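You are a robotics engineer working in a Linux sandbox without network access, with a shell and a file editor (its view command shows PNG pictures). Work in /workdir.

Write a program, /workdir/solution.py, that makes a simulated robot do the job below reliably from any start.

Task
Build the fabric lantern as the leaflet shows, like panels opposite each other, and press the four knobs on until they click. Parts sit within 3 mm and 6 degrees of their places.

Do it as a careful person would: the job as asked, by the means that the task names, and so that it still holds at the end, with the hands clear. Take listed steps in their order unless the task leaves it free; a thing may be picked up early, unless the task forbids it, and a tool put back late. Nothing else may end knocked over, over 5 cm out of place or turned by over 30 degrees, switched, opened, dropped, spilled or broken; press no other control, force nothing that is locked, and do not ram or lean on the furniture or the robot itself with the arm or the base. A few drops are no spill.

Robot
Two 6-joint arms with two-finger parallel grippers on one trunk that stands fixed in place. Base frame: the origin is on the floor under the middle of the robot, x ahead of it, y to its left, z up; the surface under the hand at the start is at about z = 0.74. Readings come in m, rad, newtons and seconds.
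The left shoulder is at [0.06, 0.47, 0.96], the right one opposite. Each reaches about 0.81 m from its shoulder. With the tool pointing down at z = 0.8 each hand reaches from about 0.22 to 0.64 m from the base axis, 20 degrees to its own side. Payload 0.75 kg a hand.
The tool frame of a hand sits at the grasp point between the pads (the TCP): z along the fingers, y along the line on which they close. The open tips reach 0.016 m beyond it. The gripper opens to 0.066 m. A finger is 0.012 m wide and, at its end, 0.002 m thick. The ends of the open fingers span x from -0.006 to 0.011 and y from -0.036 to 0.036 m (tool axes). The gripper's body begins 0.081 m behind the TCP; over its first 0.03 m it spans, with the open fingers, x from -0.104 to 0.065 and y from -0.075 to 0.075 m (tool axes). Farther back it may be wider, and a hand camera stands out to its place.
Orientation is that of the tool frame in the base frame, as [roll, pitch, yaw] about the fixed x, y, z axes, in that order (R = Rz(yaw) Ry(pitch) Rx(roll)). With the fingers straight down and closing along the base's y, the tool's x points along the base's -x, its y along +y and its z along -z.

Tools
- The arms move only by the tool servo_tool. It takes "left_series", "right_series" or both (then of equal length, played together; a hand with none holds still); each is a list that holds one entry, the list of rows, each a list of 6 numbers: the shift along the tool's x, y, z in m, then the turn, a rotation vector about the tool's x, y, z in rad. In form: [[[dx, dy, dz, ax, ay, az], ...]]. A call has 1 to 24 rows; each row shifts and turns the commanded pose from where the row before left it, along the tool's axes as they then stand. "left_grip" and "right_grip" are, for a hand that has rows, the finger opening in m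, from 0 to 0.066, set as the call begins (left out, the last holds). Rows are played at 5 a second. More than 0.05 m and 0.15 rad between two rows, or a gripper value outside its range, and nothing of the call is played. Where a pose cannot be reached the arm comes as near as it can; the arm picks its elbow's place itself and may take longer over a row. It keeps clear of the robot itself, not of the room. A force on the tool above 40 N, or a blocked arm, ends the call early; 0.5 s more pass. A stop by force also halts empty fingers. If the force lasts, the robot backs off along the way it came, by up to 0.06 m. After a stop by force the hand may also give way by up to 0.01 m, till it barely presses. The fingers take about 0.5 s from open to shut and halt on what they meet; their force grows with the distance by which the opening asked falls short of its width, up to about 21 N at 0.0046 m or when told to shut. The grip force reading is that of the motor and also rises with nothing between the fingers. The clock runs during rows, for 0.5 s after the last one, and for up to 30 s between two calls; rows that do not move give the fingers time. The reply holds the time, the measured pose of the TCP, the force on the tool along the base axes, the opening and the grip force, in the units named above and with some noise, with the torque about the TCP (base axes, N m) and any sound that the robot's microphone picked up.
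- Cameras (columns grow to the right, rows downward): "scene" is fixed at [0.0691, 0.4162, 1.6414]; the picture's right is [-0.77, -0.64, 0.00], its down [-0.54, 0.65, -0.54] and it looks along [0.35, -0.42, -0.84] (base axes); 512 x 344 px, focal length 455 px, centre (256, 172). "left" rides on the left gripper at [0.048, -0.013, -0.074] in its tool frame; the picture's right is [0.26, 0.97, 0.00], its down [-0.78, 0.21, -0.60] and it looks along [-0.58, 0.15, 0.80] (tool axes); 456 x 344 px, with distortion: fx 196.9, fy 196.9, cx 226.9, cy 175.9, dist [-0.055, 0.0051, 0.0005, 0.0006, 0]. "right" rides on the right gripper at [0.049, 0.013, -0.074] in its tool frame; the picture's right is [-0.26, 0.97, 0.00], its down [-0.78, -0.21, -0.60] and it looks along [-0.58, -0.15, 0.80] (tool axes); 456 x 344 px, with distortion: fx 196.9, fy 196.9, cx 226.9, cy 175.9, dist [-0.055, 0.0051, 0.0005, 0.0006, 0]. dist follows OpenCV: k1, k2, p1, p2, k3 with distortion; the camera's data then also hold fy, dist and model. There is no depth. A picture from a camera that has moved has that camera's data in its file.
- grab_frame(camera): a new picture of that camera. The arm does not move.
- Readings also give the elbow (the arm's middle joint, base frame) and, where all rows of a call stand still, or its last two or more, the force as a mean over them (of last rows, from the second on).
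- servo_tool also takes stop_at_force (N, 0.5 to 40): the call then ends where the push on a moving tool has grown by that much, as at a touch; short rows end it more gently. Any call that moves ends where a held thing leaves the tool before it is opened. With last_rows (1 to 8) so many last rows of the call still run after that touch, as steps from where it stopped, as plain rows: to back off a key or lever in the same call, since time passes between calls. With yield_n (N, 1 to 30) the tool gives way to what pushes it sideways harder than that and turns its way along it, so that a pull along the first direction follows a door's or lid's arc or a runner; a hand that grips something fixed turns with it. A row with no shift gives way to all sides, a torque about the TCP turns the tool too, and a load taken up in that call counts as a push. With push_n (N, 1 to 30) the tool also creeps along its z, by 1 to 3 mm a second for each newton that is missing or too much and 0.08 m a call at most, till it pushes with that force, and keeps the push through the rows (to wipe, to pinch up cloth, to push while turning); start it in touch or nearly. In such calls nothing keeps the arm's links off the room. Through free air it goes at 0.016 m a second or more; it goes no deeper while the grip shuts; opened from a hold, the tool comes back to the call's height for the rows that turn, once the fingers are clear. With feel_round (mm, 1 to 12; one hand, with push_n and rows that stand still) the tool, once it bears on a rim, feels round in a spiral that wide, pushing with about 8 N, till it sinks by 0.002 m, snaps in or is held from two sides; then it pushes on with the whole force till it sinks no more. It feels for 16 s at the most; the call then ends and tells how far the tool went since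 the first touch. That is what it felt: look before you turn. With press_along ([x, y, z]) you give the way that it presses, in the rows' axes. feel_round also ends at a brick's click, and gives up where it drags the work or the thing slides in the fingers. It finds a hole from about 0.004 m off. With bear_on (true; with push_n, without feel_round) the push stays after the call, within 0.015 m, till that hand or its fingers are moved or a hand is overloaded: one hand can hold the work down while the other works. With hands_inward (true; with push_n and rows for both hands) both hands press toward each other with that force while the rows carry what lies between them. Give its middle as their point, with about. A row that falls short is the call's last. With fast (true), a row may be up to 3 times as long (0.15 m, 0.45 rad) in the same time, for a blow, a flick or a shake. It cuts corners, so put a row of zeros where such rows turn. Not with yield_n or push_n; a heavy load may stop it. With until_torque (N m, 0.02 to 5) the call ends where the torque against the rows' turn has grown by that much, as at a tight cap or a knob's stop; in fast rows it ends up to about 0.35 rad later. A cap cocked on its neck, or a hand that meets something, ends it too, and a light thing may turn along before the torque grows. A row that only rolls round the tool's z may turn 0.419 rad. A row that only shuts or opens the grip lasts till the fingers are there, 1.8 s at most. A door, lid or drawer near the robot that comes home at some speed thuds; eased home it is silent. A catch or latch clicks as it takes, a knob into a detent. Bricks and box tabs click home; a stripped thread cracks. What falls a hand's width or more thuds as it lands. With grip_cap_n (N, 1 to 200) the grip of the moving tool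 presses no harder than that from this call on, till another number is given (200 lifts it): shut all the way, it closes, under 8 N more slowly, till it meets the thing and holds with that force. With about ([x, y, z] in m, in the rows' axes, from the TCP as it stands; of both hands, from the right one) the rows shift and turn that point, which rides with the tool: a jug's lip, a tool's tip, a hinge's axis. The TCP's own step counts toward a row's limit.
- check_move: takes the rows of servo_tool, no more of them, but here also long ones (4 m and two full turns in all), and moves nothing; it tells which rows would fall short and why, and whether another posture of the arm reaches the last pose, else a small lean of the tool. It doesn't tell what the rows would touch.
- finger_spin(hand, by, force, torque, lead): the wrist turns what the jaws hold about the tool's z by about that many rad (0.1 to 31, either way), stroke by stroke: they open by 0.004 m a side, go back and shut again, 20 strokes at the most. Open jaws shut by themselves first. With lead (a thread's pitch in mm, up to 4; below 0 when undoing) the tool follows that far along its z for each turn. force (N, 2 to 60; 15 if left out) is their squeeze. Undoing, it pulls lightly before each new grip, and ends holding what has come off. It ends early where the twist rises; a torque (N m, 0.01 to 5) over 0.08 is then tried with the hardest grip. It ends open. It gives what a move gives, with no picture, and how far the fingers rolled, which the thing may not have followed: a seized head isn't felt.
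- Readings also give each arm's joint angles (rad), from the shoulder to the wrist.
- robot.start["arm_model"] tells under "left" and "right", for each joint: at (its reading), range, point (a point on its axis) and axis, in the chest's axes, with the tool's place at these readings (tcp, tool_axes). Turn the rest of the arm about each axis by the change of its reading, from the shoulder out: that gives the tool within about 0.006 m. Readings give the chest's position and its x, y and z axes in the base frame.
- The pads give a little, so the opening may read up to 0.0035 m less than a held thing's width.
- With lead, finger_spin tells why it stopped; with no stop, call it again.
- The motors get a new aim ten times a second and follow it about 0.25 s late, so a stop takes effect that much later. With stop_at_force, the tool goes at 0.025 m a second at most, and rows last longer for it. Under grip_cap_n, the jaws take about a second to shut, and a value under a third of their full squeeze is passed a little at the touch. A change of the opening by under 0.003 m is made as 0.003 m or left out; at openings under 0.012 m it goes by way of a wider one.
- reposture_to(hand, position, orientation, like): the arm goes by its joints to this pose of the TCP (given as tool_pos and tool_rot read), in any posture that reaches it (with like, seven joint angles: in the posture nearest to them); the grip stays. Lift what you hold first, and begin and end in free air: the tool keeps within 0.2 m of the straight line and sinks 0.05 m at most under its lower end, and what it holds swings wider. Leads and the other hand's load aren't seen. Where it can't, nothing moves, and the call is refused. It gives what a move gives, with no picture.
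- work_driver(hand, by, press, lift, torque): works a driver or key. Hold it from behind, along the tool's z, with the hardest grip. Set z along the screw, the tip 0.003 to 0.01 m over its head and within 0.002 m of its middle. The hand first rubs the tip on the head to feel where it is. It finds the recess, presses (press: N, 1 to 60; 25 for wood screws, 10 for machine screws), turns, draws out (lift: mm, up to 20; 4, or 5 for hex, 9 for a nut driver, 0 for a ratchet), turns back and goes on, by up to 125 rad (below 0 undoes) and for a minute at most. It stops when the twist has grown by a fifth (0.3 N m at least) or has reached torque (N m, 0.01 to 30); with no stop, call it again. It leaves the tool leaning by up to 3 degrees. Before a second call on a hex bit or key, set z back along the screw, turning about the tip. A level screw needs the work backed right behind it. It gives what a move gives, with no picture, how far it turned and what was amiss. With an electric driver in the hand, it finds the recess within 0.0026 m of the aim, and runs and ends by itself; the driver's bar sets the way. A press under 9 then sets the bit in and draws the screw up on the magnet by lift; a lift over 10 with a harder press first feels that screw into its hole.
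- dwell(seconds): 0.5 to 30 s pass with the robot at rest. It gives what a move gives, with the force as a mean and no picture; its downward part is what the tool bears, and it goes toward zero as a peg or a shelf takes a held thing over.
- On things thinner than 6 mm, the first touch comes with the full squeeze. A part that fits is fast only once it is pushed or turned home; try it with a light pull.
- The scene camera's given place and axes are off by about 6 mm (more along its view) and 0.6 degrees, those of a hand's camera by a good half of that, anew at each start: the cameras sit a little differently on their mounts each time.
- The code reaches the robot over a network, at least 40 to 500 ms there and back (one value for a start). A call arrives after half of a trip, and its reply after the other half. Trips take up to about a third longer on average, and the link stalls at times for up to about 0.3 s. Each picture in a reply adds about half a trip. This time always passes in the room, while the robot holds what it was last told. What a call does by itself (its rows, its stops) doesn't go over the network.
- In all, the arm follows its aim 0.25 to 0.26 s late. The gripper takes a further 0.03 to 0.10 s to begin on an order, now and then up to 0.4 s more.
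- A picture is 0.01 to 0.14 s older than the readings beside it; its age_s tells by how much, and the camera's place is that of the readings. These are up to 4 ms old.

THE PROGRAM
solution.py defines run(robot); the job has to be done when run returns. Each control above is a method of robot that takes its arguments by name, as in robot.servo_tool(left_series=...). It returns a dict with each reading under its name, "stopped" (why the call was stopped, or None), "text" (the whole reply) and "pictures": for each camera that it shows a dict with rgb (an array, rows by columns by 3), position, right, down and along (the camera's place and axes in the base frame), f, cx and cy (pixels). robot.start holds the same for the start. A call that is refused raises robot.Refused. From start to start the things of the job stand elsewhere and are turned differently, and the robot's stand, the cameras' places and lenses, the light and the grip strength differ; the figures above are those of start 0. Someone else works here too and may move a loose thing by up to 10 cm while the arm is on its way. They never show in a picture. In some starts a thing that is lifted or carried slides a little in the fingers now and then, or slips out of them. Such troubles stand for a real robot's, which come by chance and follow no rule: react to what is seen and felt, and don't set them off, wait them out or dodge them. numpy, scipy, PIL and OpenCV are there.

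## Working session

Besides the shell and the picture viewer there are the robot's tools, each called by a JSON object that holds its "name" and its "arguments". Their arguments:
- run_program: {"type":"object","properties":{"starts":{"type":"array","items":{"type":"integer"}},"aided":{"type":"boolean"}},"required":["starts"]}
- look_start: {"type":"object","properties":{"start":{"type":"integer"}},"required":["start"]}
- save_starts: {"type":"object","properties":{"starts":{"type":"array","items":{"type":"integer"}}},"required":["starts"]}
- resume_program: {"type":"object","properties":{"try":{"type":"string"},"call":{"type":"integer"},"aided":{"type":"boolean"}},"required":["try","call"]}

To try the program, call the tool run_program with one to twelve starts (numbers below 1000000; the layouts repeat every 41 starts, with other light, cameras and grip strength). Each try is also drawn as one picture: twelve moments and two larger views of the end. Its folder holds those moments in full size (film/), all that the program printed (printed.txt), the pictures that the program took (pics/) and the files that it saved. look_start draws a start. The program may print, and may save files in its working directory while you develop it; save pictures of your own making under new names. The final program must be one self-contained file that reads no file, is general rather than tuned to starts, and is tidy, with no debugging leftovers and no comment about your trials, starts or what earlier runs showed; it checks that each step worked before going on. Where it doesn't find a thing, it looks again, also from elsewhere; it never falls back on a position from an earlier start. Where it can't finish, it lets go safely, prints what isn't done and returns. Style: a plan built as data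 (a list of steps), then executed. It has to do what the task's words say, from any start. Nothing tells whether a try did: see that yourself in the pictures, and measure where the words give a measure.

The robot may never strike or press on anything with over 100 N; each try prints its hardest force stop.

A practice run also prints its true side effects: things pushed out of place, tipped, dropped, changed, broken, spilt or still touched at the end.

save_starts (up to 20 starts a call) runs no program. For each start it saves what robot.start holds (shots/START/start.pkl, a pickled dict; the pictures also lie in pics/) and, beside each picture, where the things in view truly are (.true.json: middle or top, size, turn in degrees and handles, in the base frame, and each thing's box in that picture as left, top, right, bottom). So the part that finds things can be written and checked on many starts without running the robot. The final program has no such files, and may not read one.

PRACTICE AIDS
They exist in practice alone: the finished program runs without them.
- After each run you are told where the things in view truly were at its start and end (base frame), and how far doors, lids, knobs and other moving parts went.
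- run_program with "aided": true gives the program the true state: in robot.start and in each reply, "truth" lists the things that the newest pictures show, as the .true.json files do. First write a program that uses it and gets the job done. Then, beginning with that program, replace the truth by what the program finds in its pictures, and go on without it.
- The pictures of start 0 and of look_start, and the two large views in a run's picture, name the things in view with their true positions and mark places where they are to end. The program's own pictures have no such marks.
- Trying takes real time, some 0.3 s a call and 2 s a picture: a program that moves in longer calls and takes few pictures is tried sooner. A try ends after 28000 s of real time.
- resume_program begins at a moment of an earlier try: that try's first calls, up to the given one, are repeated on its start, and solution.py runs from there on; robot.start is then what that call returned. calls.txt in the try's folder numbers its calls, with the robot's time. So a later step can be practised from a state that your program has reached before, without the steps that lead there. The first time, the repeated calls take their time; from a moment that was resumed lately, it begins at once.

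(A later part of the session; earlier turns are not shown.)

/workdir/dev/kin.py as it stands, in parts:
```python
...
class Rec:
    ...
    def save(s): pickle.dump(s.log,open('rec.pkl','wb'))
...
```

```bash
cd /workdir; cat src/g_*.py; cat src/j_plan.py
```

```text
# -------------------------------------------------------------------------------------------------- arms

WANDER = spread(0.35, 0.35, 0.0015, 0.0015)
LEVERS = np.array([0.6, 0.6, 0.45, 0.3, 0.3, 0.11])
STIFFNESS = np.array([45, 250, 227, 45, 120, 18])
# By how much a command leads a falling and a rising joint, and how that grows with the joint's load.
LEAD = 1e-3 * np.array([[-5, 0, 0, -2.6, -2, -4.3], [5, 0, 0, 2, 0.4, 6.3]])
LEAD_BY_LOAD = 1e-3 * np.array([[0, -4.4, -5.3, -18, -13, 0], [0, -1.1, -1.15, -18, -13, 0]])
LEAST_STROKE = 1e-3 * np.array([5, 5, 7, 3, 3, 8])
MARGIN = 0.015
ROW_GRAIN = np.repeat([0.1 * MM, np.radians(0.01)], 3)
STILL = [0.0] * 6
# In mm outward, sideways and up; most of the sideways swing is lost in the shoulder's friction.
STIRRING = [(-1.5, -6, -4), (1.5, -6, -4), (1.5, 6, -4), (-2, 6, -4), (-2, -6, -4), (0, 0, -4)]


class Linkage(Frame):
    """An arm's joints. Its state: the offsets of the joints and of the mount, flex under load, link lengths."""

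    def __init__(self, world, side):
        offsets, flex = np.repeat([0.02, 0.045], 3), [0, 0.0015, 0.003, 0.02, 0.02, 0]
        deviation = [*offsets, *spread(5, 5, 0.008, 0), *flex, 1.5 * MM, 1.5 * MM]
        super().__init__(world, None, np.eye(4), deviation)
        self.side, self.q, self.errors, self.slopes = side, np.zeros(6), np.zeros(len(deviation)), None

    def mount(self, errors):
        return pose(shoulder(self.side)) @ nudge(errors[6:12]) @ pose(-shoulder(self.side))

    def offsets(self, q, errors):
        return errors[:6] + errors[12:18] * gravity_load(q)

    def frames(self, q, errors):
        return self.mount(errors) @ arm_frames(self.side, q + self.offsets(q, errors), errors[18:])

    def solve(self, T):
        q = inverse(self.side, inv(self.mount(self.errors)) @ T, self.errors[18:])
        return q - self.offsets(q - self.errors[:6], self.errors)

    def move(self, q):
        self.q, self.slopes = q, None
        self.correct(0)

    def correct(self, change):
        self.errors += change
        self.local = self.frames(self.q, self.errors)[1]

    def own_motion(self):
        if self.slopes is None:
            self.slopes = derivative(lambda errors: self.frames(self.q, errors)[1], self.errors)
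        return self.slopes


class Arm:
    """One arm. Joint angles q are as the motors read them; poses are where the hand truly is."""

    def __init__(self, robot, world, name):
        self.robot, self.world, self.name, self.side = robot, world, name, 1 if name == "left" else -1
        self.links = Linkage(world, self.side)
        self.flange = Frame(world, self.links, np.eye(4), spread(1, 1.5, 0.004, 0))
        self.hand = Frame(world, self.flange, np.eye(4), WANDER)
        self.read(robot.start)
        self.mount = inv(self.reading) @ camera_reading(robot.start["pictures"][name])
        self.camera = Frame(world, self.hand, self.mount, spread(3, 4, 0.005, 0.005))
        self.table_colour = colour_of_table(robot.start["pictures"][name])
        self.picture, self.finger_looks, self.offset_sums = None, 0, 0.2 * np.eye(6, 7)
        self.command, self.way, self.extra_lead = None, np.zeros(6), np.zeros((2, 6))
        self.held, self.held_opening, self.holes, self.clicks = None, 0, [], 0
        self.parking = inverse(self.side, pose((0.29, 0.45 * self.side, 1.08)) @ TOOL_DOWN)
        world.arms.append(self)

    @property
    def other(self):
        return next(arm for arm in self.world.arms if arm is not self)

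    @property
    def q(self):
        return self.links.q

    def solve(self, T):
        return self.links.solve(T @ inv(self.flange.local @ self.hand.local))

    def bodies(self, q=None, opening=None):
        """Fingers, gripper and forearm."""
        fore, tool = self.links.frames(self.q if q is None else q, self.links.errors)
        hand = tool @ self.flange.local @ self.hand.local
        fingers = finger_hull(round((self.opening if opening is None else opening) / MM))
        return [Body(fingers, hand), Body(GRIPPER_BODY, hand), Body(FOREARM_SHAPE, fore)]

    def bodies_at(self, poses):
        return [body for T in poses for body in self.bodies(self.solve(T))]

    # Sensing

    def read(self, reply):
        """Merges the readings of the joints with those of the tool."""
        turn = Rotation.from_euler("xyz", reply[self.name + "_tool_rot"]).as_rotvec()
        q = np.delete(reply[self.name + "_joint angles"], 2)
        weights = np.repeat([3.5, 0.35], 3)
        J = weights[:, None] * derivative(functools.partial(forward, self.side), q)
        miss = weights * twist_of(inv(forward(self.side, q)) @ pose(reply[self.name + "_tool_pos"], turn))
        self.arrive(q + np.linalg.solve(J.T @ J + np.eye(6), J.T @ miss))
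        self.reading, self.opening = forward(self.side, self.q), reply[self.name + "_opening"]

    def arrive(self, q):
        """Takes over joint angles. What the arm's model does not explain is forgotten as the arm moves on."""
        keep = 0.97 * np.exp(-norm(q - self.q) / 0.5)
        self.links.move(q)
        self.hand.local = nudge(keep * twist_of(self.hand.local))
        self.world.fade(self.hand, keep)
        self.hand.loosen(WANDER * np.sqrt(1 - keep**2), self.hand.pose @ up(-0.1))

    def see(self, data):
        """The camera's place is the finest reading of the arm, once its steady offset from the others is fitted."""
        T = camera_reading(data) @ inv(self.mount)
        A = np.hstack([np.eye(3), T[:3, :3]])
        self.offset_sums += A.T @ np.column_stack([A, (T - self.reading)[:3, 3].clip(-3 * MM, 3 * MM)])
        offset = A @ np.linalg.solve(self.offset_sums[:, :6], self.offset_sums[:, 6])
        self.arrive(inverse(self.side, pose(-offset) @ T))
        self.picture = Picture(data, self.table_colour)
        self.world.observe(self, self.picture)

    def photograph(self):
        return self.call("grab_frame", camera=self.name)["pictures"][self.name]

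    def look(self):
        self.see(self.photograph())

    def load_has_turned(self):
        """Looks at the load alone, since an arm that bears on something is bent."""
        thing, before, was_seen = self.held, self.held.local, self.held.seen == self.world.looks
        self.world.looks += 1
        thing.loosen(*thing.play(1.5, 0.02))
        self.world.track(self, Picture(self.photograph(), self.table_colour), thing)
        return (was_seen and thing.seen < self.world.looks) or tilt(inv(before) @ thing.local) > 0.045

    # Moving

    def lead(self, q, way):
        """How far the command must lead the joints to move them the given way: +1, -1, or 0 to stay."""
        falling, rising = LEAD + LEAD_BY_LOAD * gravity_load(q) + self.extra_lead
        return falling + (rising - falling) * (way + 1) / 2

    def rows_to(self, command, pace=1.0):
        """The rows that take the command to the given one along a straight line of the joints."""
        for parts in itertools.count(1):
            T, rows = forward(self.side, self.command), np.zeros((parts, 6))
            for row, q in zip(rows, np.linspace(self.command, command, parts + 1)[1:]):
                row[:] = (twist_of(inv(T) @ forward(self.side, q)) / ROW_GRAIN).round() * ROW_GRAIN
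                T = T @ nudge(row)
            if max(norm(rows[:, :3], axis=1).max() / 0.048, norm(rows[:, 3:], axis=1).max() / 0.145) < pace:
                self.command = inverse(self.side, T)
                return rows.tolist()

    def call(self, control, **arguments):
        try:
            return getattr(self.robot, control)(**arguments)
        except self.robot.Refused as refusal:
            raise Trouble(f"{control} was refused: {refusal}") from refusal

    def send(self, rows, **options):
        for first in range(0, len(rows), 24):
            reply = self.call("servo_tool", **{self.name + "_series": [rows[first:first + 24]]}, **options)
            for arm in self.world.arms:
                arm.read(reply)
            self.clicks += "snap" in reply["text"] or "click" in reply["text"]
            cut_short = reply["stopped"] or "out of reach" in reply["text"]
            if cut_short:
                self.take_command()
            if self.held and self.opening < self.held_opening / 2:
                self.drop()
            if cut_short and np.any(rows):
                raise Trouble(f"the {self.name} arm was stopped: {reply['stopped'] or 'out of reach'}")

    def drop(self):
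        """A thing that slips out right above the hole that it comes from or goes to is first looked for there."""
        thing, self.held = self.held, None
        hole = next((hole for hole in self.holes if hole.host and norm((hole.pose - thing.pose)[:2, 3]) < 0.01), None)
        if hole:
            thing.attach(hole.host, spread(1, 3, 0.02, 0.02 * (thing.kind.folds > 0)), hole.local)
            thing.sightings = 1
        else:
            self.world.forget(thing)
        raise Trouble(f"the {thing.kind.name} slipped out of the fingers")

    def take_command(self):
        """Sets the commanded pose outright, since rows only shift it."""
        self.command = self.q + self.lead(self.q, 0)
        T = forward(self.side, self.command)
        self.read(self.call("reposture_to", hand=self.name, position=T[:3, 3].tolist(),
                            orientation=Rotation.from_matrix(T[:3, :3]).as_euler("xyz").tolist(),
                            like=np.insert(self.command, 2, 0).tolist()))

    def drive(self, corners, pace, learning):
        """Moves the joints through the corners, taking up their friction first wherever they turn round.

        The share `learning` of what they miss the goal by is added to their leads.
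        """
        rows, start = [], self.q
        for goal in corners:
            before, self.way = self.way, np.where(abs(goal - start) > 0.002, np.sign(goal - start), self.way)
            if np.any(self.way != before) or (rows and pace > 0.5):
                rows += self.rows_to(start + self.lead(start, self.way))
            rows += self.rows_to(goal + self.lead(goal, self.way), pace)
            start = goal
        self.send(rows + [STILL])
        self.extra_lead += learning * (start - self.q).clip(-0.012, 0.012) * [self.way < 0, self.way > 0]

    def line_to(self, T, point):
        """The corners that take the hand to T and a point that rides on it along a straight line."""
        start, goal = self.hand.pose @ point, T @ point
        parts = 1 + int(norm(goal[:3, 3] - start[:3, 3]) / 0.022)
        corners = [self.solve(between(start, goal, (k + 1) / parts) @ inv(point)) for k in range(parts)]
        if np.any(abs(np.diff([self.q, *corners], axis=0)) > 0.7):
            raise Trouble("the way leads out of the arm's reach")
        return corners

    def aim(self, T, point=GRIP_POINT, touching=False):
        corners = self.line_to(T, point)
        self.drive(corners, 0.08 if touching and len(corners) == 1 else 0.25, 0 if touching else 0.25)

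    def settle(self, T, point, along, tolerance):
        """Comes to T by a short stroke along a direction, repeated until the point ends near enough to its line."""
        goal = self.solve(T)
        stroke = goal - self.solve(pose(-0.01 * along) @ T)
        stroke = np.copysign(np.maximum(abs(stroke), LEAST_STROKE), stroke)
        for learning in (0.4, 0.3, 0.3, 0.2):
            run_up = self.line_to(pose(-0.01 * along) @ T, point)[:-1]
            self.drive([*run_up, *(goal - share * stroke for share in (1, 0.6, 0.3, 0))], 0.25, learning)
            miss = ((self.hand.pose - T) @ point)[:3, 3]
            if norm(np.cross(miss, along)) < tolerance and abs(miss @ along) < 2 * MM:
                return

    def probe(self, drop):
        """Lowers the load onto a hole that far below it and, if it is blocked, stirs. Tells whether it went in.

        A blocked hand still reads as sinking by a third of the way, since the arm bends.
        """
        on_rim, outward = up(-drop) @ self.hand.pose, turn_z(-self.side * self.q[0])

        def depth_after(offsets, pace):
            self.drive([self.solve(pose(shift) @ on_rim) for shift in apply(outward, offsets) * MM], pace, 0)
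            return ((on_rim - self.hand.pose) @ self.held.local)[2, 3] / MM
        sinks = depth_after([(0, 0, -4)], 0.25) > 2.5 or depth_after(STIRRING, 0.5) > 2.2
        return sinks and depth_after([(0, 0, -9)], 0.1) > 5.4

    def push(self, T, force):
        """Presses down with the force; the hand is to stay at T."""
        q = self.solve(T)
        torque = -force * self.reading[2, :3] @ derivative(lambda q: forward(self.side, q) @ GRIP_POINT, q)[:3]
        self.way = np.clip(torque / STIFFNESS / 0.01, -1, 1)
        self.send(self.rows_to(q + self.lead(q, self.way) + torque / STIFFNESS, 0.15) + [STILL])

    def grip(self, opening):
        self.send([STILL], **{self.name + "_grip": float(opening)})

    # Finding a way

    def spare(self, room, q, enough, opening=None):
        """The room left around fingers, gripper, forearm and load, beyond what their shapes may be off."""
        bodies = self.bodies(q, opening)
        if self.held and opening is None:
            bodies.append(Body(self.held.kind, bodies[0].pose @ self.held.local))
        return [room.clearance(body, enough + off) - off for body, off in zip(bodies, np.array([2, 7, 10, 2]) * MM)]

    def room(self):
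        """Where things are still to be found, the arm stays above their height."""
        missing = [0.19 if kind in RIDERS else 0.06 for kind in (POST_RACK, PANEL_RACK, TOP, CANDLE)
                   if not self.world.all(kind)]
        return Room(self.world, self.world.bodies(self.hand) + self.other.bodies(), TABLE + max(missing, default=0))

    def posture_above(self, q):
        """A random posture near q, with the hand either drawn up and back or swung up by the shoulder."""
        if RANDOM.random() < 0.3:
            shift = RANDOM.normal([0, 0, 0.05], 0.025)
            return inverse(self.side, pose(shift) @ forward(self.side, q) @ up(RANDOM.uniform(-0.06, 0)))
        return q + RANDOM.uniform(0.1, 1) * RANDOM.normal([0, -0.5, 0.15, 0, 0, 0], [0.2, 0.2, 0.3, 0.1, 0.25, 0.2])

    def route(self, goal, margin):
        """The corners of a way to the goal that keeps the margin, except near a tight end; or None."""
        room, ends = self.room(), np.array([self.q, goal])
        at_ends = np.array([self.spare(room, q, 2 * margin) for q in ends]) - 2 * MM

        @functools.lru_cache(maxsize=None)
        def is_free(a, b):
            gone, length = 0, abs(nodes[b] - nodes[a]) @ LEVERS
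            while gone < length:
                q = nodes[a] + (nodes[b] - nodes[a]) * gone / length
                needed = (at_ends.T + 5 * margin * abs(ends - q) @ LEVERS).min(1, initial=margin)
                spare = (self.spare(room, q, 0.05) - needed).min()
                if spare < 0:
                    return False
                gone += spare + 0.8 * margin
            return True

        nodes = list(ends)
        for count in (0, 40, 80, 120):
            for end in RANDOM.choice(ends, count):
                q = self.posture_above(end)
                if within_limits(q) and min(self.spare(room, q, 2 * margin)) > margin:
                    nodes.append(q)
            lengths = cdist(nodes * LEVERS, nodes * LEVERS) + 0.1
            while (after := dijkstra(lengths, indices=1, return_predecessors=True)[1])[0] >= 0:
                path = [0]
                while path[-1] != 1:
                    path.append(after[path[-1]])
                blocked = next((edge for edge in zip(path, path[1:]) if not is_free(*sorted(edge))), None)
                if blocked is None:
                    return [nodes[number] for number in path[1:]]
                lengths[blocked] = lengths[blocked[::-1]] = np.inf
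        return None

    def travel(self, goal):
        corners = self.route(goal, MARGIN)
        if corners is None and not self.other.held and goal is not self.parking:
            self.other.park()
        corners = corners or self.route(goal, 0.7 * MARGIN) or self.route(goal, 0.25 * MARGIN)
        if corners is None:
            raise Trouble(f"the {self.name} arm has no free way")
        self.drive(corners, 0.8 if self.held else 1.0, 0.2)
        if np.sort(abs(self.q - goal))[-2] > 0.04:
            self.take_command()
            self.drive([goal], 0.25, 0)

    def park(self):
        if abs(self.q - self.parking).max() > 0.05:
            self.travel(self.parking)

    def claim(self, poses):
        """Sends the other arm away if it would be near when this hand comes to the poses."""
        if any(gap(own, body, 0.06) < 0.06 for own in self.bodies_at(poses) for body in self.other.bodies()):
            self.other.park()


# -------------------------------------------------------------------------------------------------- plan

Step = namedtuple("Step", "text action arguments needed", defaults=[(), True])
POST_TOP = BASE_TOP + POST_LENGTH
POST_SEATS = [Seat(POST, (-SOCKET, -SOCKET, BASE_TOP), turns) for turns in (1, 2, 0, 3)]
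KNOB_SEATS = [Seat(KNOB, (-SOCKET, -SOCKET, POST_TOP + PLATE + KNOB_TRAVEL), turns) for turns in (2, 1, 3, 0)]
PLAN = [
    Step("find all parts", Builder.survey),
    Step("lay the base between the arms", Builder.bring_base),
    Step("set the cup into the base", Builder.fit, [Seat(CUP, (0, 0, 18))]),
    Step("set the candle into the cup", Builder.fit, [Seat(CANDLE, (0, 0, 21))]),
    Step("clear the space around the base", Builder.clear_work_space, needed=False),
    *(Step(f"stand post {number} in its socket", Builder.fit, [seat]) for number, seat in enumerate(POST_SEATS, 1)),
    *(Step(f"slide {kind.name} {number} into the grooves", Builder.fit, [Seat(kind, (0, -SOCKET, BASE_TOP), side)])
      for kind, sides in ((RED_PANEL, (1, 3)), (CREAM_PANEL, (0, 2))) for number, side in enumerate(sides, 1)),
    Step("lay the top frame on the pins", Builder.fit, [Seat(TOP, (0, 0, POST_TOP), 1)]),
    *(Step(text.format(number), action, [seat]) for number, seat in enumerate(KNOB_SEATS, 1)
      for text, action in (("set knob {} on its pin", Builder.fit), ("press knob {} until it clicks", Builder.press))),
    Step("check the finished lantern", Builder.inspect),
    Step("take the hands away", Builder.withdraw),
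]
ATTEMPTS = 8


def carry_out(builder, step):
    """Tries a step until it works, and tells whether it did."""
    for attempt in range(ATTEMPTS):
        builder.whim = min(attempt, 3)
        try:
            builder.recover()
            step.action(builder, *step.arguments)
            return True
        except Trouble as trouble:
            print(f"{step.text}: {trouble}")
    return False


def run(robot):
    builder = Builder(robot)
    for number, step in enumerate(PLAN):
        if not carry_out(builder, step) and step.needed:
            carry_out(builder, PLAN[-1])
            print("Not done: " + "; ".join(left.text for left in PLAN[number:-1]))
            return
    print("The lantern is built.")
```

```bash
cd /workdir; cat dev/mont.py; python dev/mont.py 046_start269 434 500 0.7; ls runs/046_start269/pics | grep png | awk -F_ '$1>=425 && $1<=600' | tr '\n' ' '
```

```text
import sys,glob,os
from PIL import Image, ImageDraw
d='runs/'+sys.argv[1];lo,hi=int(sys.argv[2]),int(sys.argv[3]);s=float(sys.argv[4]) if len(sys.argv)>4 else .8
ps=[p for p in sorted(glob.glob(d+'/pics/*.png'),key=lambda p:int(os.path.basename(p).split('_')[0])) if lo<=int(os.path.basename(p).split('_')[0])<=hi]
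w,h=int(456*s),int(344*s);c=min(len(ps),int(1600//w))
M=Image.new('RGB',(w*c,h*((len(ps)+c-1)//c)))
for i,p in enumerate(ps):
    im=Image.open(p).convert('RGB').resize((w,h),Image.LANCZOS); ImageDraw.Draw(im).text((4,4),os.path.basename(p),fill=(255,255,0)); M.paste(im,(w*(i%c),h*(i//c)))
M.save('/workdir/v/a.png')
426_left.png 427_right.png 430_right.png 436_left.png 437_right.png 440_right.png 442_right.png 452_left.png 453_right.png 456_left.png 457_right.png 460_left.png 461_right.png 464_right.png 470_left.png 471_right.png 474_right.png 482_left.png 483_right.png 486_left.png 487_right.png 491_left.png 492_right.png 497_left.png 498_right.png 500_left.png 501_right.png 503_left.png 504_right.png 509_left.png 510_right.png 513_left.png 514_right.png 516_left.png 517_right.png 520_left.png 521_right.png 525_right.png 530_left.png 531_right.png 533_left.png 534_right.png 536_left.png 537_right.png 540_left.png 541_right.png 543_left.png 544_right.png 548_right.png 553_left.png 554_right.png 556_left.png 557_right.png 560_left.png 561_right.png 565_left.png 566_right.png 571_left.png 572_right.png 574_left.png 575_right.png 580_left.png 581_right.png 583_left.png 584_right.png 586_left.png 587_right.png 590_right.png 595_left.png 596_right.png 598_left.png 599_right.png 
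```

View /workdir/v/a.png

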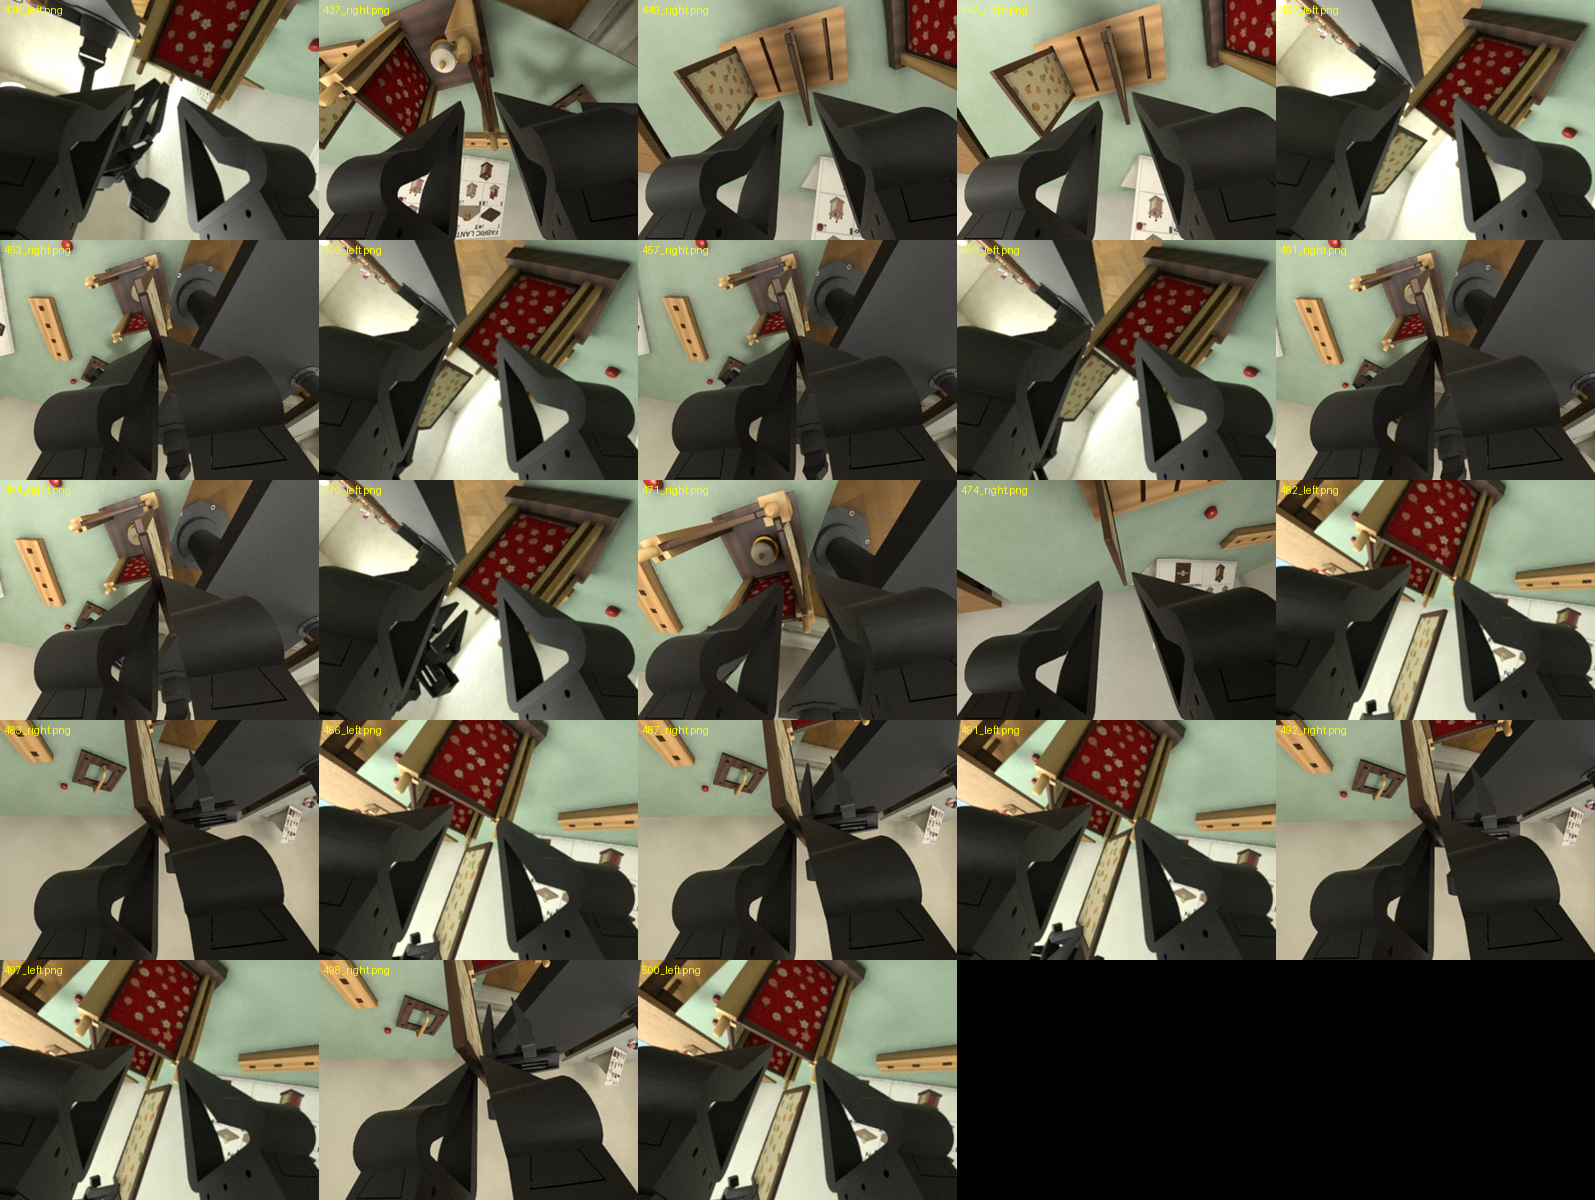

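```bash
cd /workdir; python -c "
from PIL import Image
d='runs/046_start269/pics/'
ims=[Image.open(d+n).convert('RGB').resize((912,688),Image.LANCZOS) for n in ('470_left.png','471_right.png')]
M=Image.new('RGB',(1824,688))
for i,im in enumerate(ims): M.paste(im,(912*i,0))
M.save('v/b.png')"; cat src/f_world.py
```

```text
# ------------------------------------------------------------------------------------------------- world

class World:
    """All frames with their joint covariance, and the things that are known to be there."""

    def __init__(self):
        self.covariance = np.zeros((0, 0))
        self.frames, self.things, self.arms = [], [], []
        self.templates = [Template(kind, np.eye(4)) for kind in KIT]
        self.templates += [Template(kind, rest) for kind, rests in POSTURES.items() for rest in rests if is_lying(rest)]
        self.lost_around = {}
        self.unseen = np.ones(len(CELLS))
        self.is_table, self.is_paper = np.zeros((2, len(CELLS)), bool)
        self.leaflet, self.brink_votes = CELLS[:0], np.zeros(len(BRINK))
        self.looks = 0

    def allot(self, frame, deviation):
        slot = slice(len(self.covariance), len(self.covariance) + len(deviation))
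        self.covariance = np.pad(self.covariance, (0, len(deviation)))
        self.covariance[slot, slot] = np.diag(np.square(deviation))
        self.frames.append(frame)
        return slot

    def fade(self, frame, keep):
        self.covariance[frame.slot] *= keep
        self.covariance[:, frame.slot] *= keep

    def add(self, kind, parent, local, deviation, about=None):
        thing = Thing(self, kind, parent, local, np.zeros(6))
        thing.loosen(deviation, about)
        self.things.append(thing)
        return thing

    def forget(self, thing):
        """Gives a thing up as lost; the search for it will begin around its last place."""
        self.things = [other for other in self.things if not other.rides_on(thing)]
        self.lost_around[thing.kind] = np.clip(thing.middle[:2] + [[-0.13], [0.13]], AREA[0], AREA[1] - 0.05)
        self.unseen = np.maximum(self.unseen, 0.1 + np.exp(-(norm((CELLS - thing.middle)[:, :2], axis=1) / 0.13) ** 2))

    def all(self, *kinds):
        return [thing for thing in self.things if thing.kind in kinds]

    def bodies(self, *leave_out):
        return [thing.body for thing in self.things if not any(map(thing.rides_on, leave_out))]

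    def relation(self, frame, viewer):
        """The frame's pose as the viewer has it, that pose's slopes by the state, and its covariance."""
        H = adjoint(inv(frame.pose)) @ (frame.motion() - viewer.motion())
        return inv(viewer.pose) @ frame.pose, H, H @ self.covariance @ H.T

    def absorb(self, frame, camera, match):
        """The Kalman update for a measured pose of the frame in the camera."""
        floor = np.diag(np.repeat([0.0005 * norm(match.pose[:3, 3]), 0.001], 3) ** 2)
        information = np.linalg.solve(np.eye(6) + match.information @ floor, match.information)
        total = np.zeros(len(self.covariance))
        for _ in range(3):
            X, H, S = self.relation(frame, camera)
            gain = self.covariance @ H.T @ np.linalg.solve(np.eye(6) + information @ S, information)
            change = gain @ (twist_of(inv(X) @ match.pose) + H @ total) - total
            total += change
            for each in self.frames:
                each.correct(change[each.slot])
            if abs(change).max() < 0.004:
                break
        self.covariance -= gain @ (H @ self.covariance)
        self.covariance = (self.covariance + self.covariance.T) / 2

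    def scene(self, arm, leave_out=None):
        """All that the arm's camera may see."""
        return [t.body for t in self.things if t is not leave_out] + arm.bodies()[:1] + arm.other.bodies()

    def matcher(self, arm, picture, kind, leave_out=None, riders=()):
        back = inv(arm.camera.pose)
        return Matcher(picture, kind, [Body(k, back @ T) for k, T in self.scene(arm, leave_out)], riders)

    def track(self, arm, picture, thing):
        """Measures a known thing anew, or counts a miss where it should show and does not."""
        if thing.kind in PANELS and not thing.identified:
            self.read_fabric(arm, picture, thing)
        if thing.posture_unknown and not thing.parent:
            self.read_posture(arm, picture, thing)
        X, _, S = self.relation(thing, arm.camera)
        matcher = self.matcher(arm, picture, thing.kind, thing)
        searches = 3 if thing.holder else 1
        match = matcher.fit(X, S, searches)
        if match is None or match.count < 6:
            return
        if match.quality < 0.8 and not thing.seat:
            play, about = thing.play(6, 0.07)
            A = adjoint(inv(thing.pose) @ about) * play
            wider = matcher.fit(X, S + A @ A.T, searches)
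            needed = max(0.75, match.quality + max(0.15, 4 / min(wider.count, match.count)))
            if wider.quality > needed and wider.share > 0.3 and wider.colour > 0.4:
                thing.loosen(play, about)
                match = wider
        if match.quality > 0.6 + 0.2 * (match.share < 0.3) and match.colour > 0.2:
            self.absorb(thing, arm.camera, match)
            thing.seen, thing.sightings, thing.misses = self.looks, thing.sightings + 1, 0
            if thing.kind is POST and not thing.identified and not thing.posture_unknown:
                self.read_grooves(arm, picture, thing)
        elif match.colour < (0.35 if match.share > 0.5 else 0.15 * (match.count > 25)):
            there, _, gone = matcher.likeness(X)
            thing.misses += 2 if gone > there + 0.5 else 0.5 if there < 0.4 else 0.2

    def read_posture(self, arm, picture, thing):
        """Weighs the ways in which a fallen thing may lie by the edges, colours and marks that bear them out.

        Where the cameras get no near and full view of it, a poorer one has to do.
        """
        middle, camera = apply(thing.pose, thing.kind.solids[0].middle), arm.camera.pose
        leniency = np.clip(thing.close_looks - 4, 0, 12)
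        if norm(middle - camera[:3, 3]) > 0.18 + 1.5 * thing.kind.radius + 0.012 * leniency:
            return
        yaws = bearing(thing.likeliest) + np.linspace(0, 2 * np.pi, 2 if thing.kind is POST else 16, endpoint=False)
        support = up(RACK_TOP * MM * (thing.kind is POST and middle[2] > TABLE + RACK_TOP * MM))
        poses = [support @ on_table(*middle[:2], yaw) @ rest for rest in POSTURES[thing.kind]
                 for yaw in (yaws if is_lying(rest) else [0])]
        matcher, votes = self.matcher(arm, picture, thing.kind, thing), []
        for T in poses:
            A = adjoint(inv(T) @ pose(middle)) * spread(3, 1, 0.01, 0.1 * is_lying(T))
            match = matcher.fit(inv(camera) @ T, A @ A.T)
            if match is None or match.share < 0.7 - 0.02 * leniency:
                return
            as_expected = tilt(inv(T) @ thing.likeliest) < 0.55
            votes.append(match.count * (match.quality - 0.6) + 50 * matcher.likeness(match.pose)[1]
                         + 16 * mark_clue(picture, matcher.bodies(match.pose)) + 6 * as_expected)
        thing.posture_votes.append(votes)
        best = poses[np.sum(thing.posture_votes, 0).argmax()]
        thing.attach(None, spread(3, 0.1, 0.001, 0.15 * is_lying(best)), best, pose(middle))
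        thing.fallen = thing.posture_unknown or tilt(best) > 1

    def read_fabric(self, arm, picture, panel):
        panel.clues += fabric_clue(picture, arm.camera.pose, self.scene(arm), panel.pose)
        if abs(panel.clues[0]) > 0.2:
            panel.kind = RED_PANEL if panel.clues[0] > 0 else CREAM_PANEL
        panel.identified = abs(panel.clues[0]) > 0.9

    def read_grooves(self, arm, picture, post):
        clues = post.clues + groove_clues(picture, arm.camera.pose, self.scene(arm), post.pose)
        turns = max(range(4), key=lambda k: np.roll(clues, -k) @ [1, 1, -1, -1])
        post.rename_sides(turn_z(turns * QUARTER))
        post.clues = np.roll(clues, -turns)
        post.identified = min(post.clues[:2] - post.clues[2:]) > 0

    def unexplained(self, arm, picture, margin=3):
        """A mask of the pixels that show nothing known."""
        grid = np.dstack(np.meshgrid(*(np.arange(1.5, size, 4) for size in picture.size)))
        near = cast(self.matcher(arm, picture, None).others, picture.rays(grid.reshape(-1, 2)))[0]
        free = cv2.resize(np.uint8(near == 0).reshape(grid.shape[:2]), picture.size, interpolation=cv2.INTER_NEAREST)
        return cv2.erode(free, np.ones((margin, margin)))

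    def admit(self, arm, picture, kind, T):
        """Adds a thing near the guessed pose if the picture bears it out. A post may lie on top of a rack."""
        if kind is POST and any(gap(Body(kind, T), rack.body, 0) < -3 * MM for rack in self.all(*RIDERS)):
            sight = arm.camera.pose[:3, 3] - apply(T, kind.middle)
            T = pose(sight * RACK_TOP * MM / sight[2]) @ T
        deviation = spread(3 + 0.06 * kind.radius / MM, 0.1, 0.001, 0.1 * (kind.folds > 0 or is_lying(T)))
        about = pose(apply(T, kind.middle))
        A, H = adjoint(inv(T) @ about) * deviation, adjoint(inv(T)) @ arm.camera.motion()
        matcher = self.matcher(arm, picture, kind, riders=RIDERS.get(kind, ()))
        X = inv(arm.camera.pose) @ T
        S = H @ self.covariance @ H.T + 100 * A @ A.T
        sideways = matcher.slopes(X, np.array([kind.middle] * 2), np.eye(2))
        held = np.vstack([sideways / norm(sideways @ A, axis=1)[:, None], 10 * adjoint(T)[5]])
        S -= S @ held.T @ np.linalg.solve(np.eye(3) + held @ S @ held.T, held @ S)
        match = matcher.fit(X, (S + S.T) / 2)
        least_outline, least_in_all = (max(0.87 - 0.004 * self.looks, 0.75), 1.42) if kind in RIDERS else (0.7, 1.6)
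        if match is None or match.colour < least_outline or match.share < 0.5:
            return False
        within, around, _ = matcher.likeness(match.pose)
        if within + match.colour < least_in_all or around < 0.65:
            return False
        if any(gap(Body(kind, T), t.body, 0) < -8 * MM or norm(t.middle - about[:3, 3]) < 0.018 for t in self.things):
            return False
        thing = self.add(kind, None, T, 10 * deviation * [1, 1, 0.1, 0.1, 0.1, 0.5], about)
        self.absorb(thing, arm.camera, match)
        thing.seen, thing.sightings = self.looks, 1
        if kind in self.lost_around and kind in POSTURES:
            thing.tumble(thing.pose)
        for rider, local in RIDERS.get(kind, ()):
            lean = [0, 0, 0, 0.05 * (rider in PANELS), 0, 0]
            self.add(rider, thing, local, spread(1.2, 0.3, 0.004, 0.02) + lean)
        return True

    def discover(self, arm, picture):
        """Searches a picture for what is missing. A lost thing may be lying, and gets a second search nearby."""
        free = None
        for template, nearby in itertools.product(self.templates, (True, False)):
            kind, missing = template.kind, KIT.get(template.kind, 4) - len(self.all(template.kind))
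            if missing > 0 and (kind in self.lost_around or not (nearby or is_lying(template.rest))):
                free = self.unexplained(arm, picture) if free is None else free
                area = self.lost_around[kind] if nearby else AREA
                for T in template.guesses(picture, arm.camera.pose, free, area, missing + 2):
                    if missing and self.admit(arm, picture, kind, T):
                        missing, free = missing - 1, None

    def observe(self, arm, picture):
        self.looks += 1
        if arm.opening > 15 * MM:
            X, _, S = self.relation(arm.hand, arm.camera)
            match = Matcher(picture, finger_shapes(FINGER_EDGES, arm.opening, False), []).fit(X, S)
            if match and match.colour > 0.4:
                arm.finger_looks += 1
                self.absorb(arm.hand, arm.camera, match._replace(information=match.information / arm.finger_looks))
        eye = arm.camera.pose[:3, 3]
        for thing in sorted(self.things, key=lambda t: norm(t.middle - eye) / t.kind.radius):
            self.track(arm, picture, thing)
        for thing in self.things:
            built_in = any(part.seat and part.rides_on(thing) for part in self.things)
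            in_rack = thing.kind in RIDERS or thing.parent
            patience = min(1 + 2 * thing.sightings, 6) if in_rack else min(thing.sightings, 2)
            if thing.misses >= patience and not built_in and not thing.holder:
                self.forget(thing)
        self.discover(arm, picture)
        self.map_table(arm, picture)

    def map_table(self, arm, picture):
        eye, brink = arm.camera.pose[:3, 3], BRINK.reshape(-1, 3)
        pixels, shows = in_view(picture, arm.camera.pose, self.scene(arm), brink)
        votes = (sample(picture.cues[GREEN], pixels) - 0.3) * shows / norm(brink - eye, axis=1) ** 2
        self.brink_votes = 0.95 * self.brink_votes + votes.reshape(len(BRINK), -1).sum(1)
        pixels, shows = in_view(picture, arm.camera.pose, self.scene(arm), CELLS)
        sharp, green = shows * sharpness(eye, CELLS), sample(picture.cues[GREEN], pixels)
        self.unseen *= 1 - sharp
        self.is_table |= shows & (green > 0.8)
        self.is_table &= (sharp < 0.5) | (green > 0.1)
        self.is_paper |= shows & (sample(picture.cues[WHITE], pixels) > 0.7)
        paper = np.uint8(self.is_paper & ~self.is_table & (CELLS[:, 0] > 0.55)).reshape(GRID.shape[:2])
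        self.leaflet = GRID[cv2.morphologyEx(paper, cv2.MORPH_OPEN, np.ones((1, 3))) > 0]

    def shows_bare(self, arm, body):
        """Whether the arm's last picture shows bare table under and around a body; the map is corrected if not."""
        spots = apply(body.pose, RANDOM.choice(body.kind.points, 200)) + RANDOM.uniform(-0.012, 0.012, (200, 3))
        spots[:, 2] = TABLE
        pixels, shows = in_view(arm.picture, arm.camera.pose, self.scene(arm), spots)
        hidden = sample(np.float32(self.unexplained(arm, arm.picture, 9)), pixels) < 1
        bare = np.mean(shows & ~hidden & (sample(arm.picture.cues[GREEN], pixels) < 0.2)) < 0.04
        self.is_table &= bare | (cdist(CELLS, spots).min(1) > 0.03)
        return bare

    @property
    def covered(self):
        """Which cells lie amid the table but under something."""
        table = np.uint8(self.is_table).reshape(GRID.shape[:2])
        whole = cv2.morphologyEx(table, cv2.MORPH_CLOSE, np.ones((1, 15)), borderValue=0)
        return (whole > table).ravel() & ~self.is_paper

    @property
    def table_edge(self):
        """The x at which the table begins."""
        return BRINK[np.cumsum(self.brink_votes - 1e-6).argmin(), 0, 0]


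def sharpness(eye, cells):
    """The chance that a small thing on these cells of the table is noticed from the eye."""
    return np.clip(2.2 - 4 * norm(cells - eye, axis=1), 0, 0.75)


class Room:
    """What a moving arm has to keep clear of: bodies, its stand, a floor, side walls and the leaning leaflet."""

    def __init__(self, world, bodies, floor=TABLE):
        self.bodies, self.floor, self.leaflet = [*bodies, Body(STAND, on_table(0, 0))], floor, world.leaflet[:, :2]
        self.middles = np.array([apply(T, kind.middle) for kind, T in self.bodies])
        self.radii = np.array([kind.radius for kind, _ in self.bodies])

    def clearance(self, body, enough):
        points = apply(body.pose, body.kind.points)
        enough = min(enough, points[:, 2].min() - self.floor, SIDE_WALL - abs(points[:, 1]).max())
        feet = points[:, :2] - np.outer(points[:, 2] - TABLE, [0.55, 0])
        enough = min(enough, cdist(feet[feet[:, 0] > 0.53], self.leaflet).min(initial=1) - 0.015)
        distances = norm(self.middles - apply(body.pose, body.kind.middle), axis=1) - self.radii - body.kind.radius
        for number in np.flatnonzero(distances < max(enough, 0)):
            enough = gap(body, self.bodies[number], enough)
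        return enough
```

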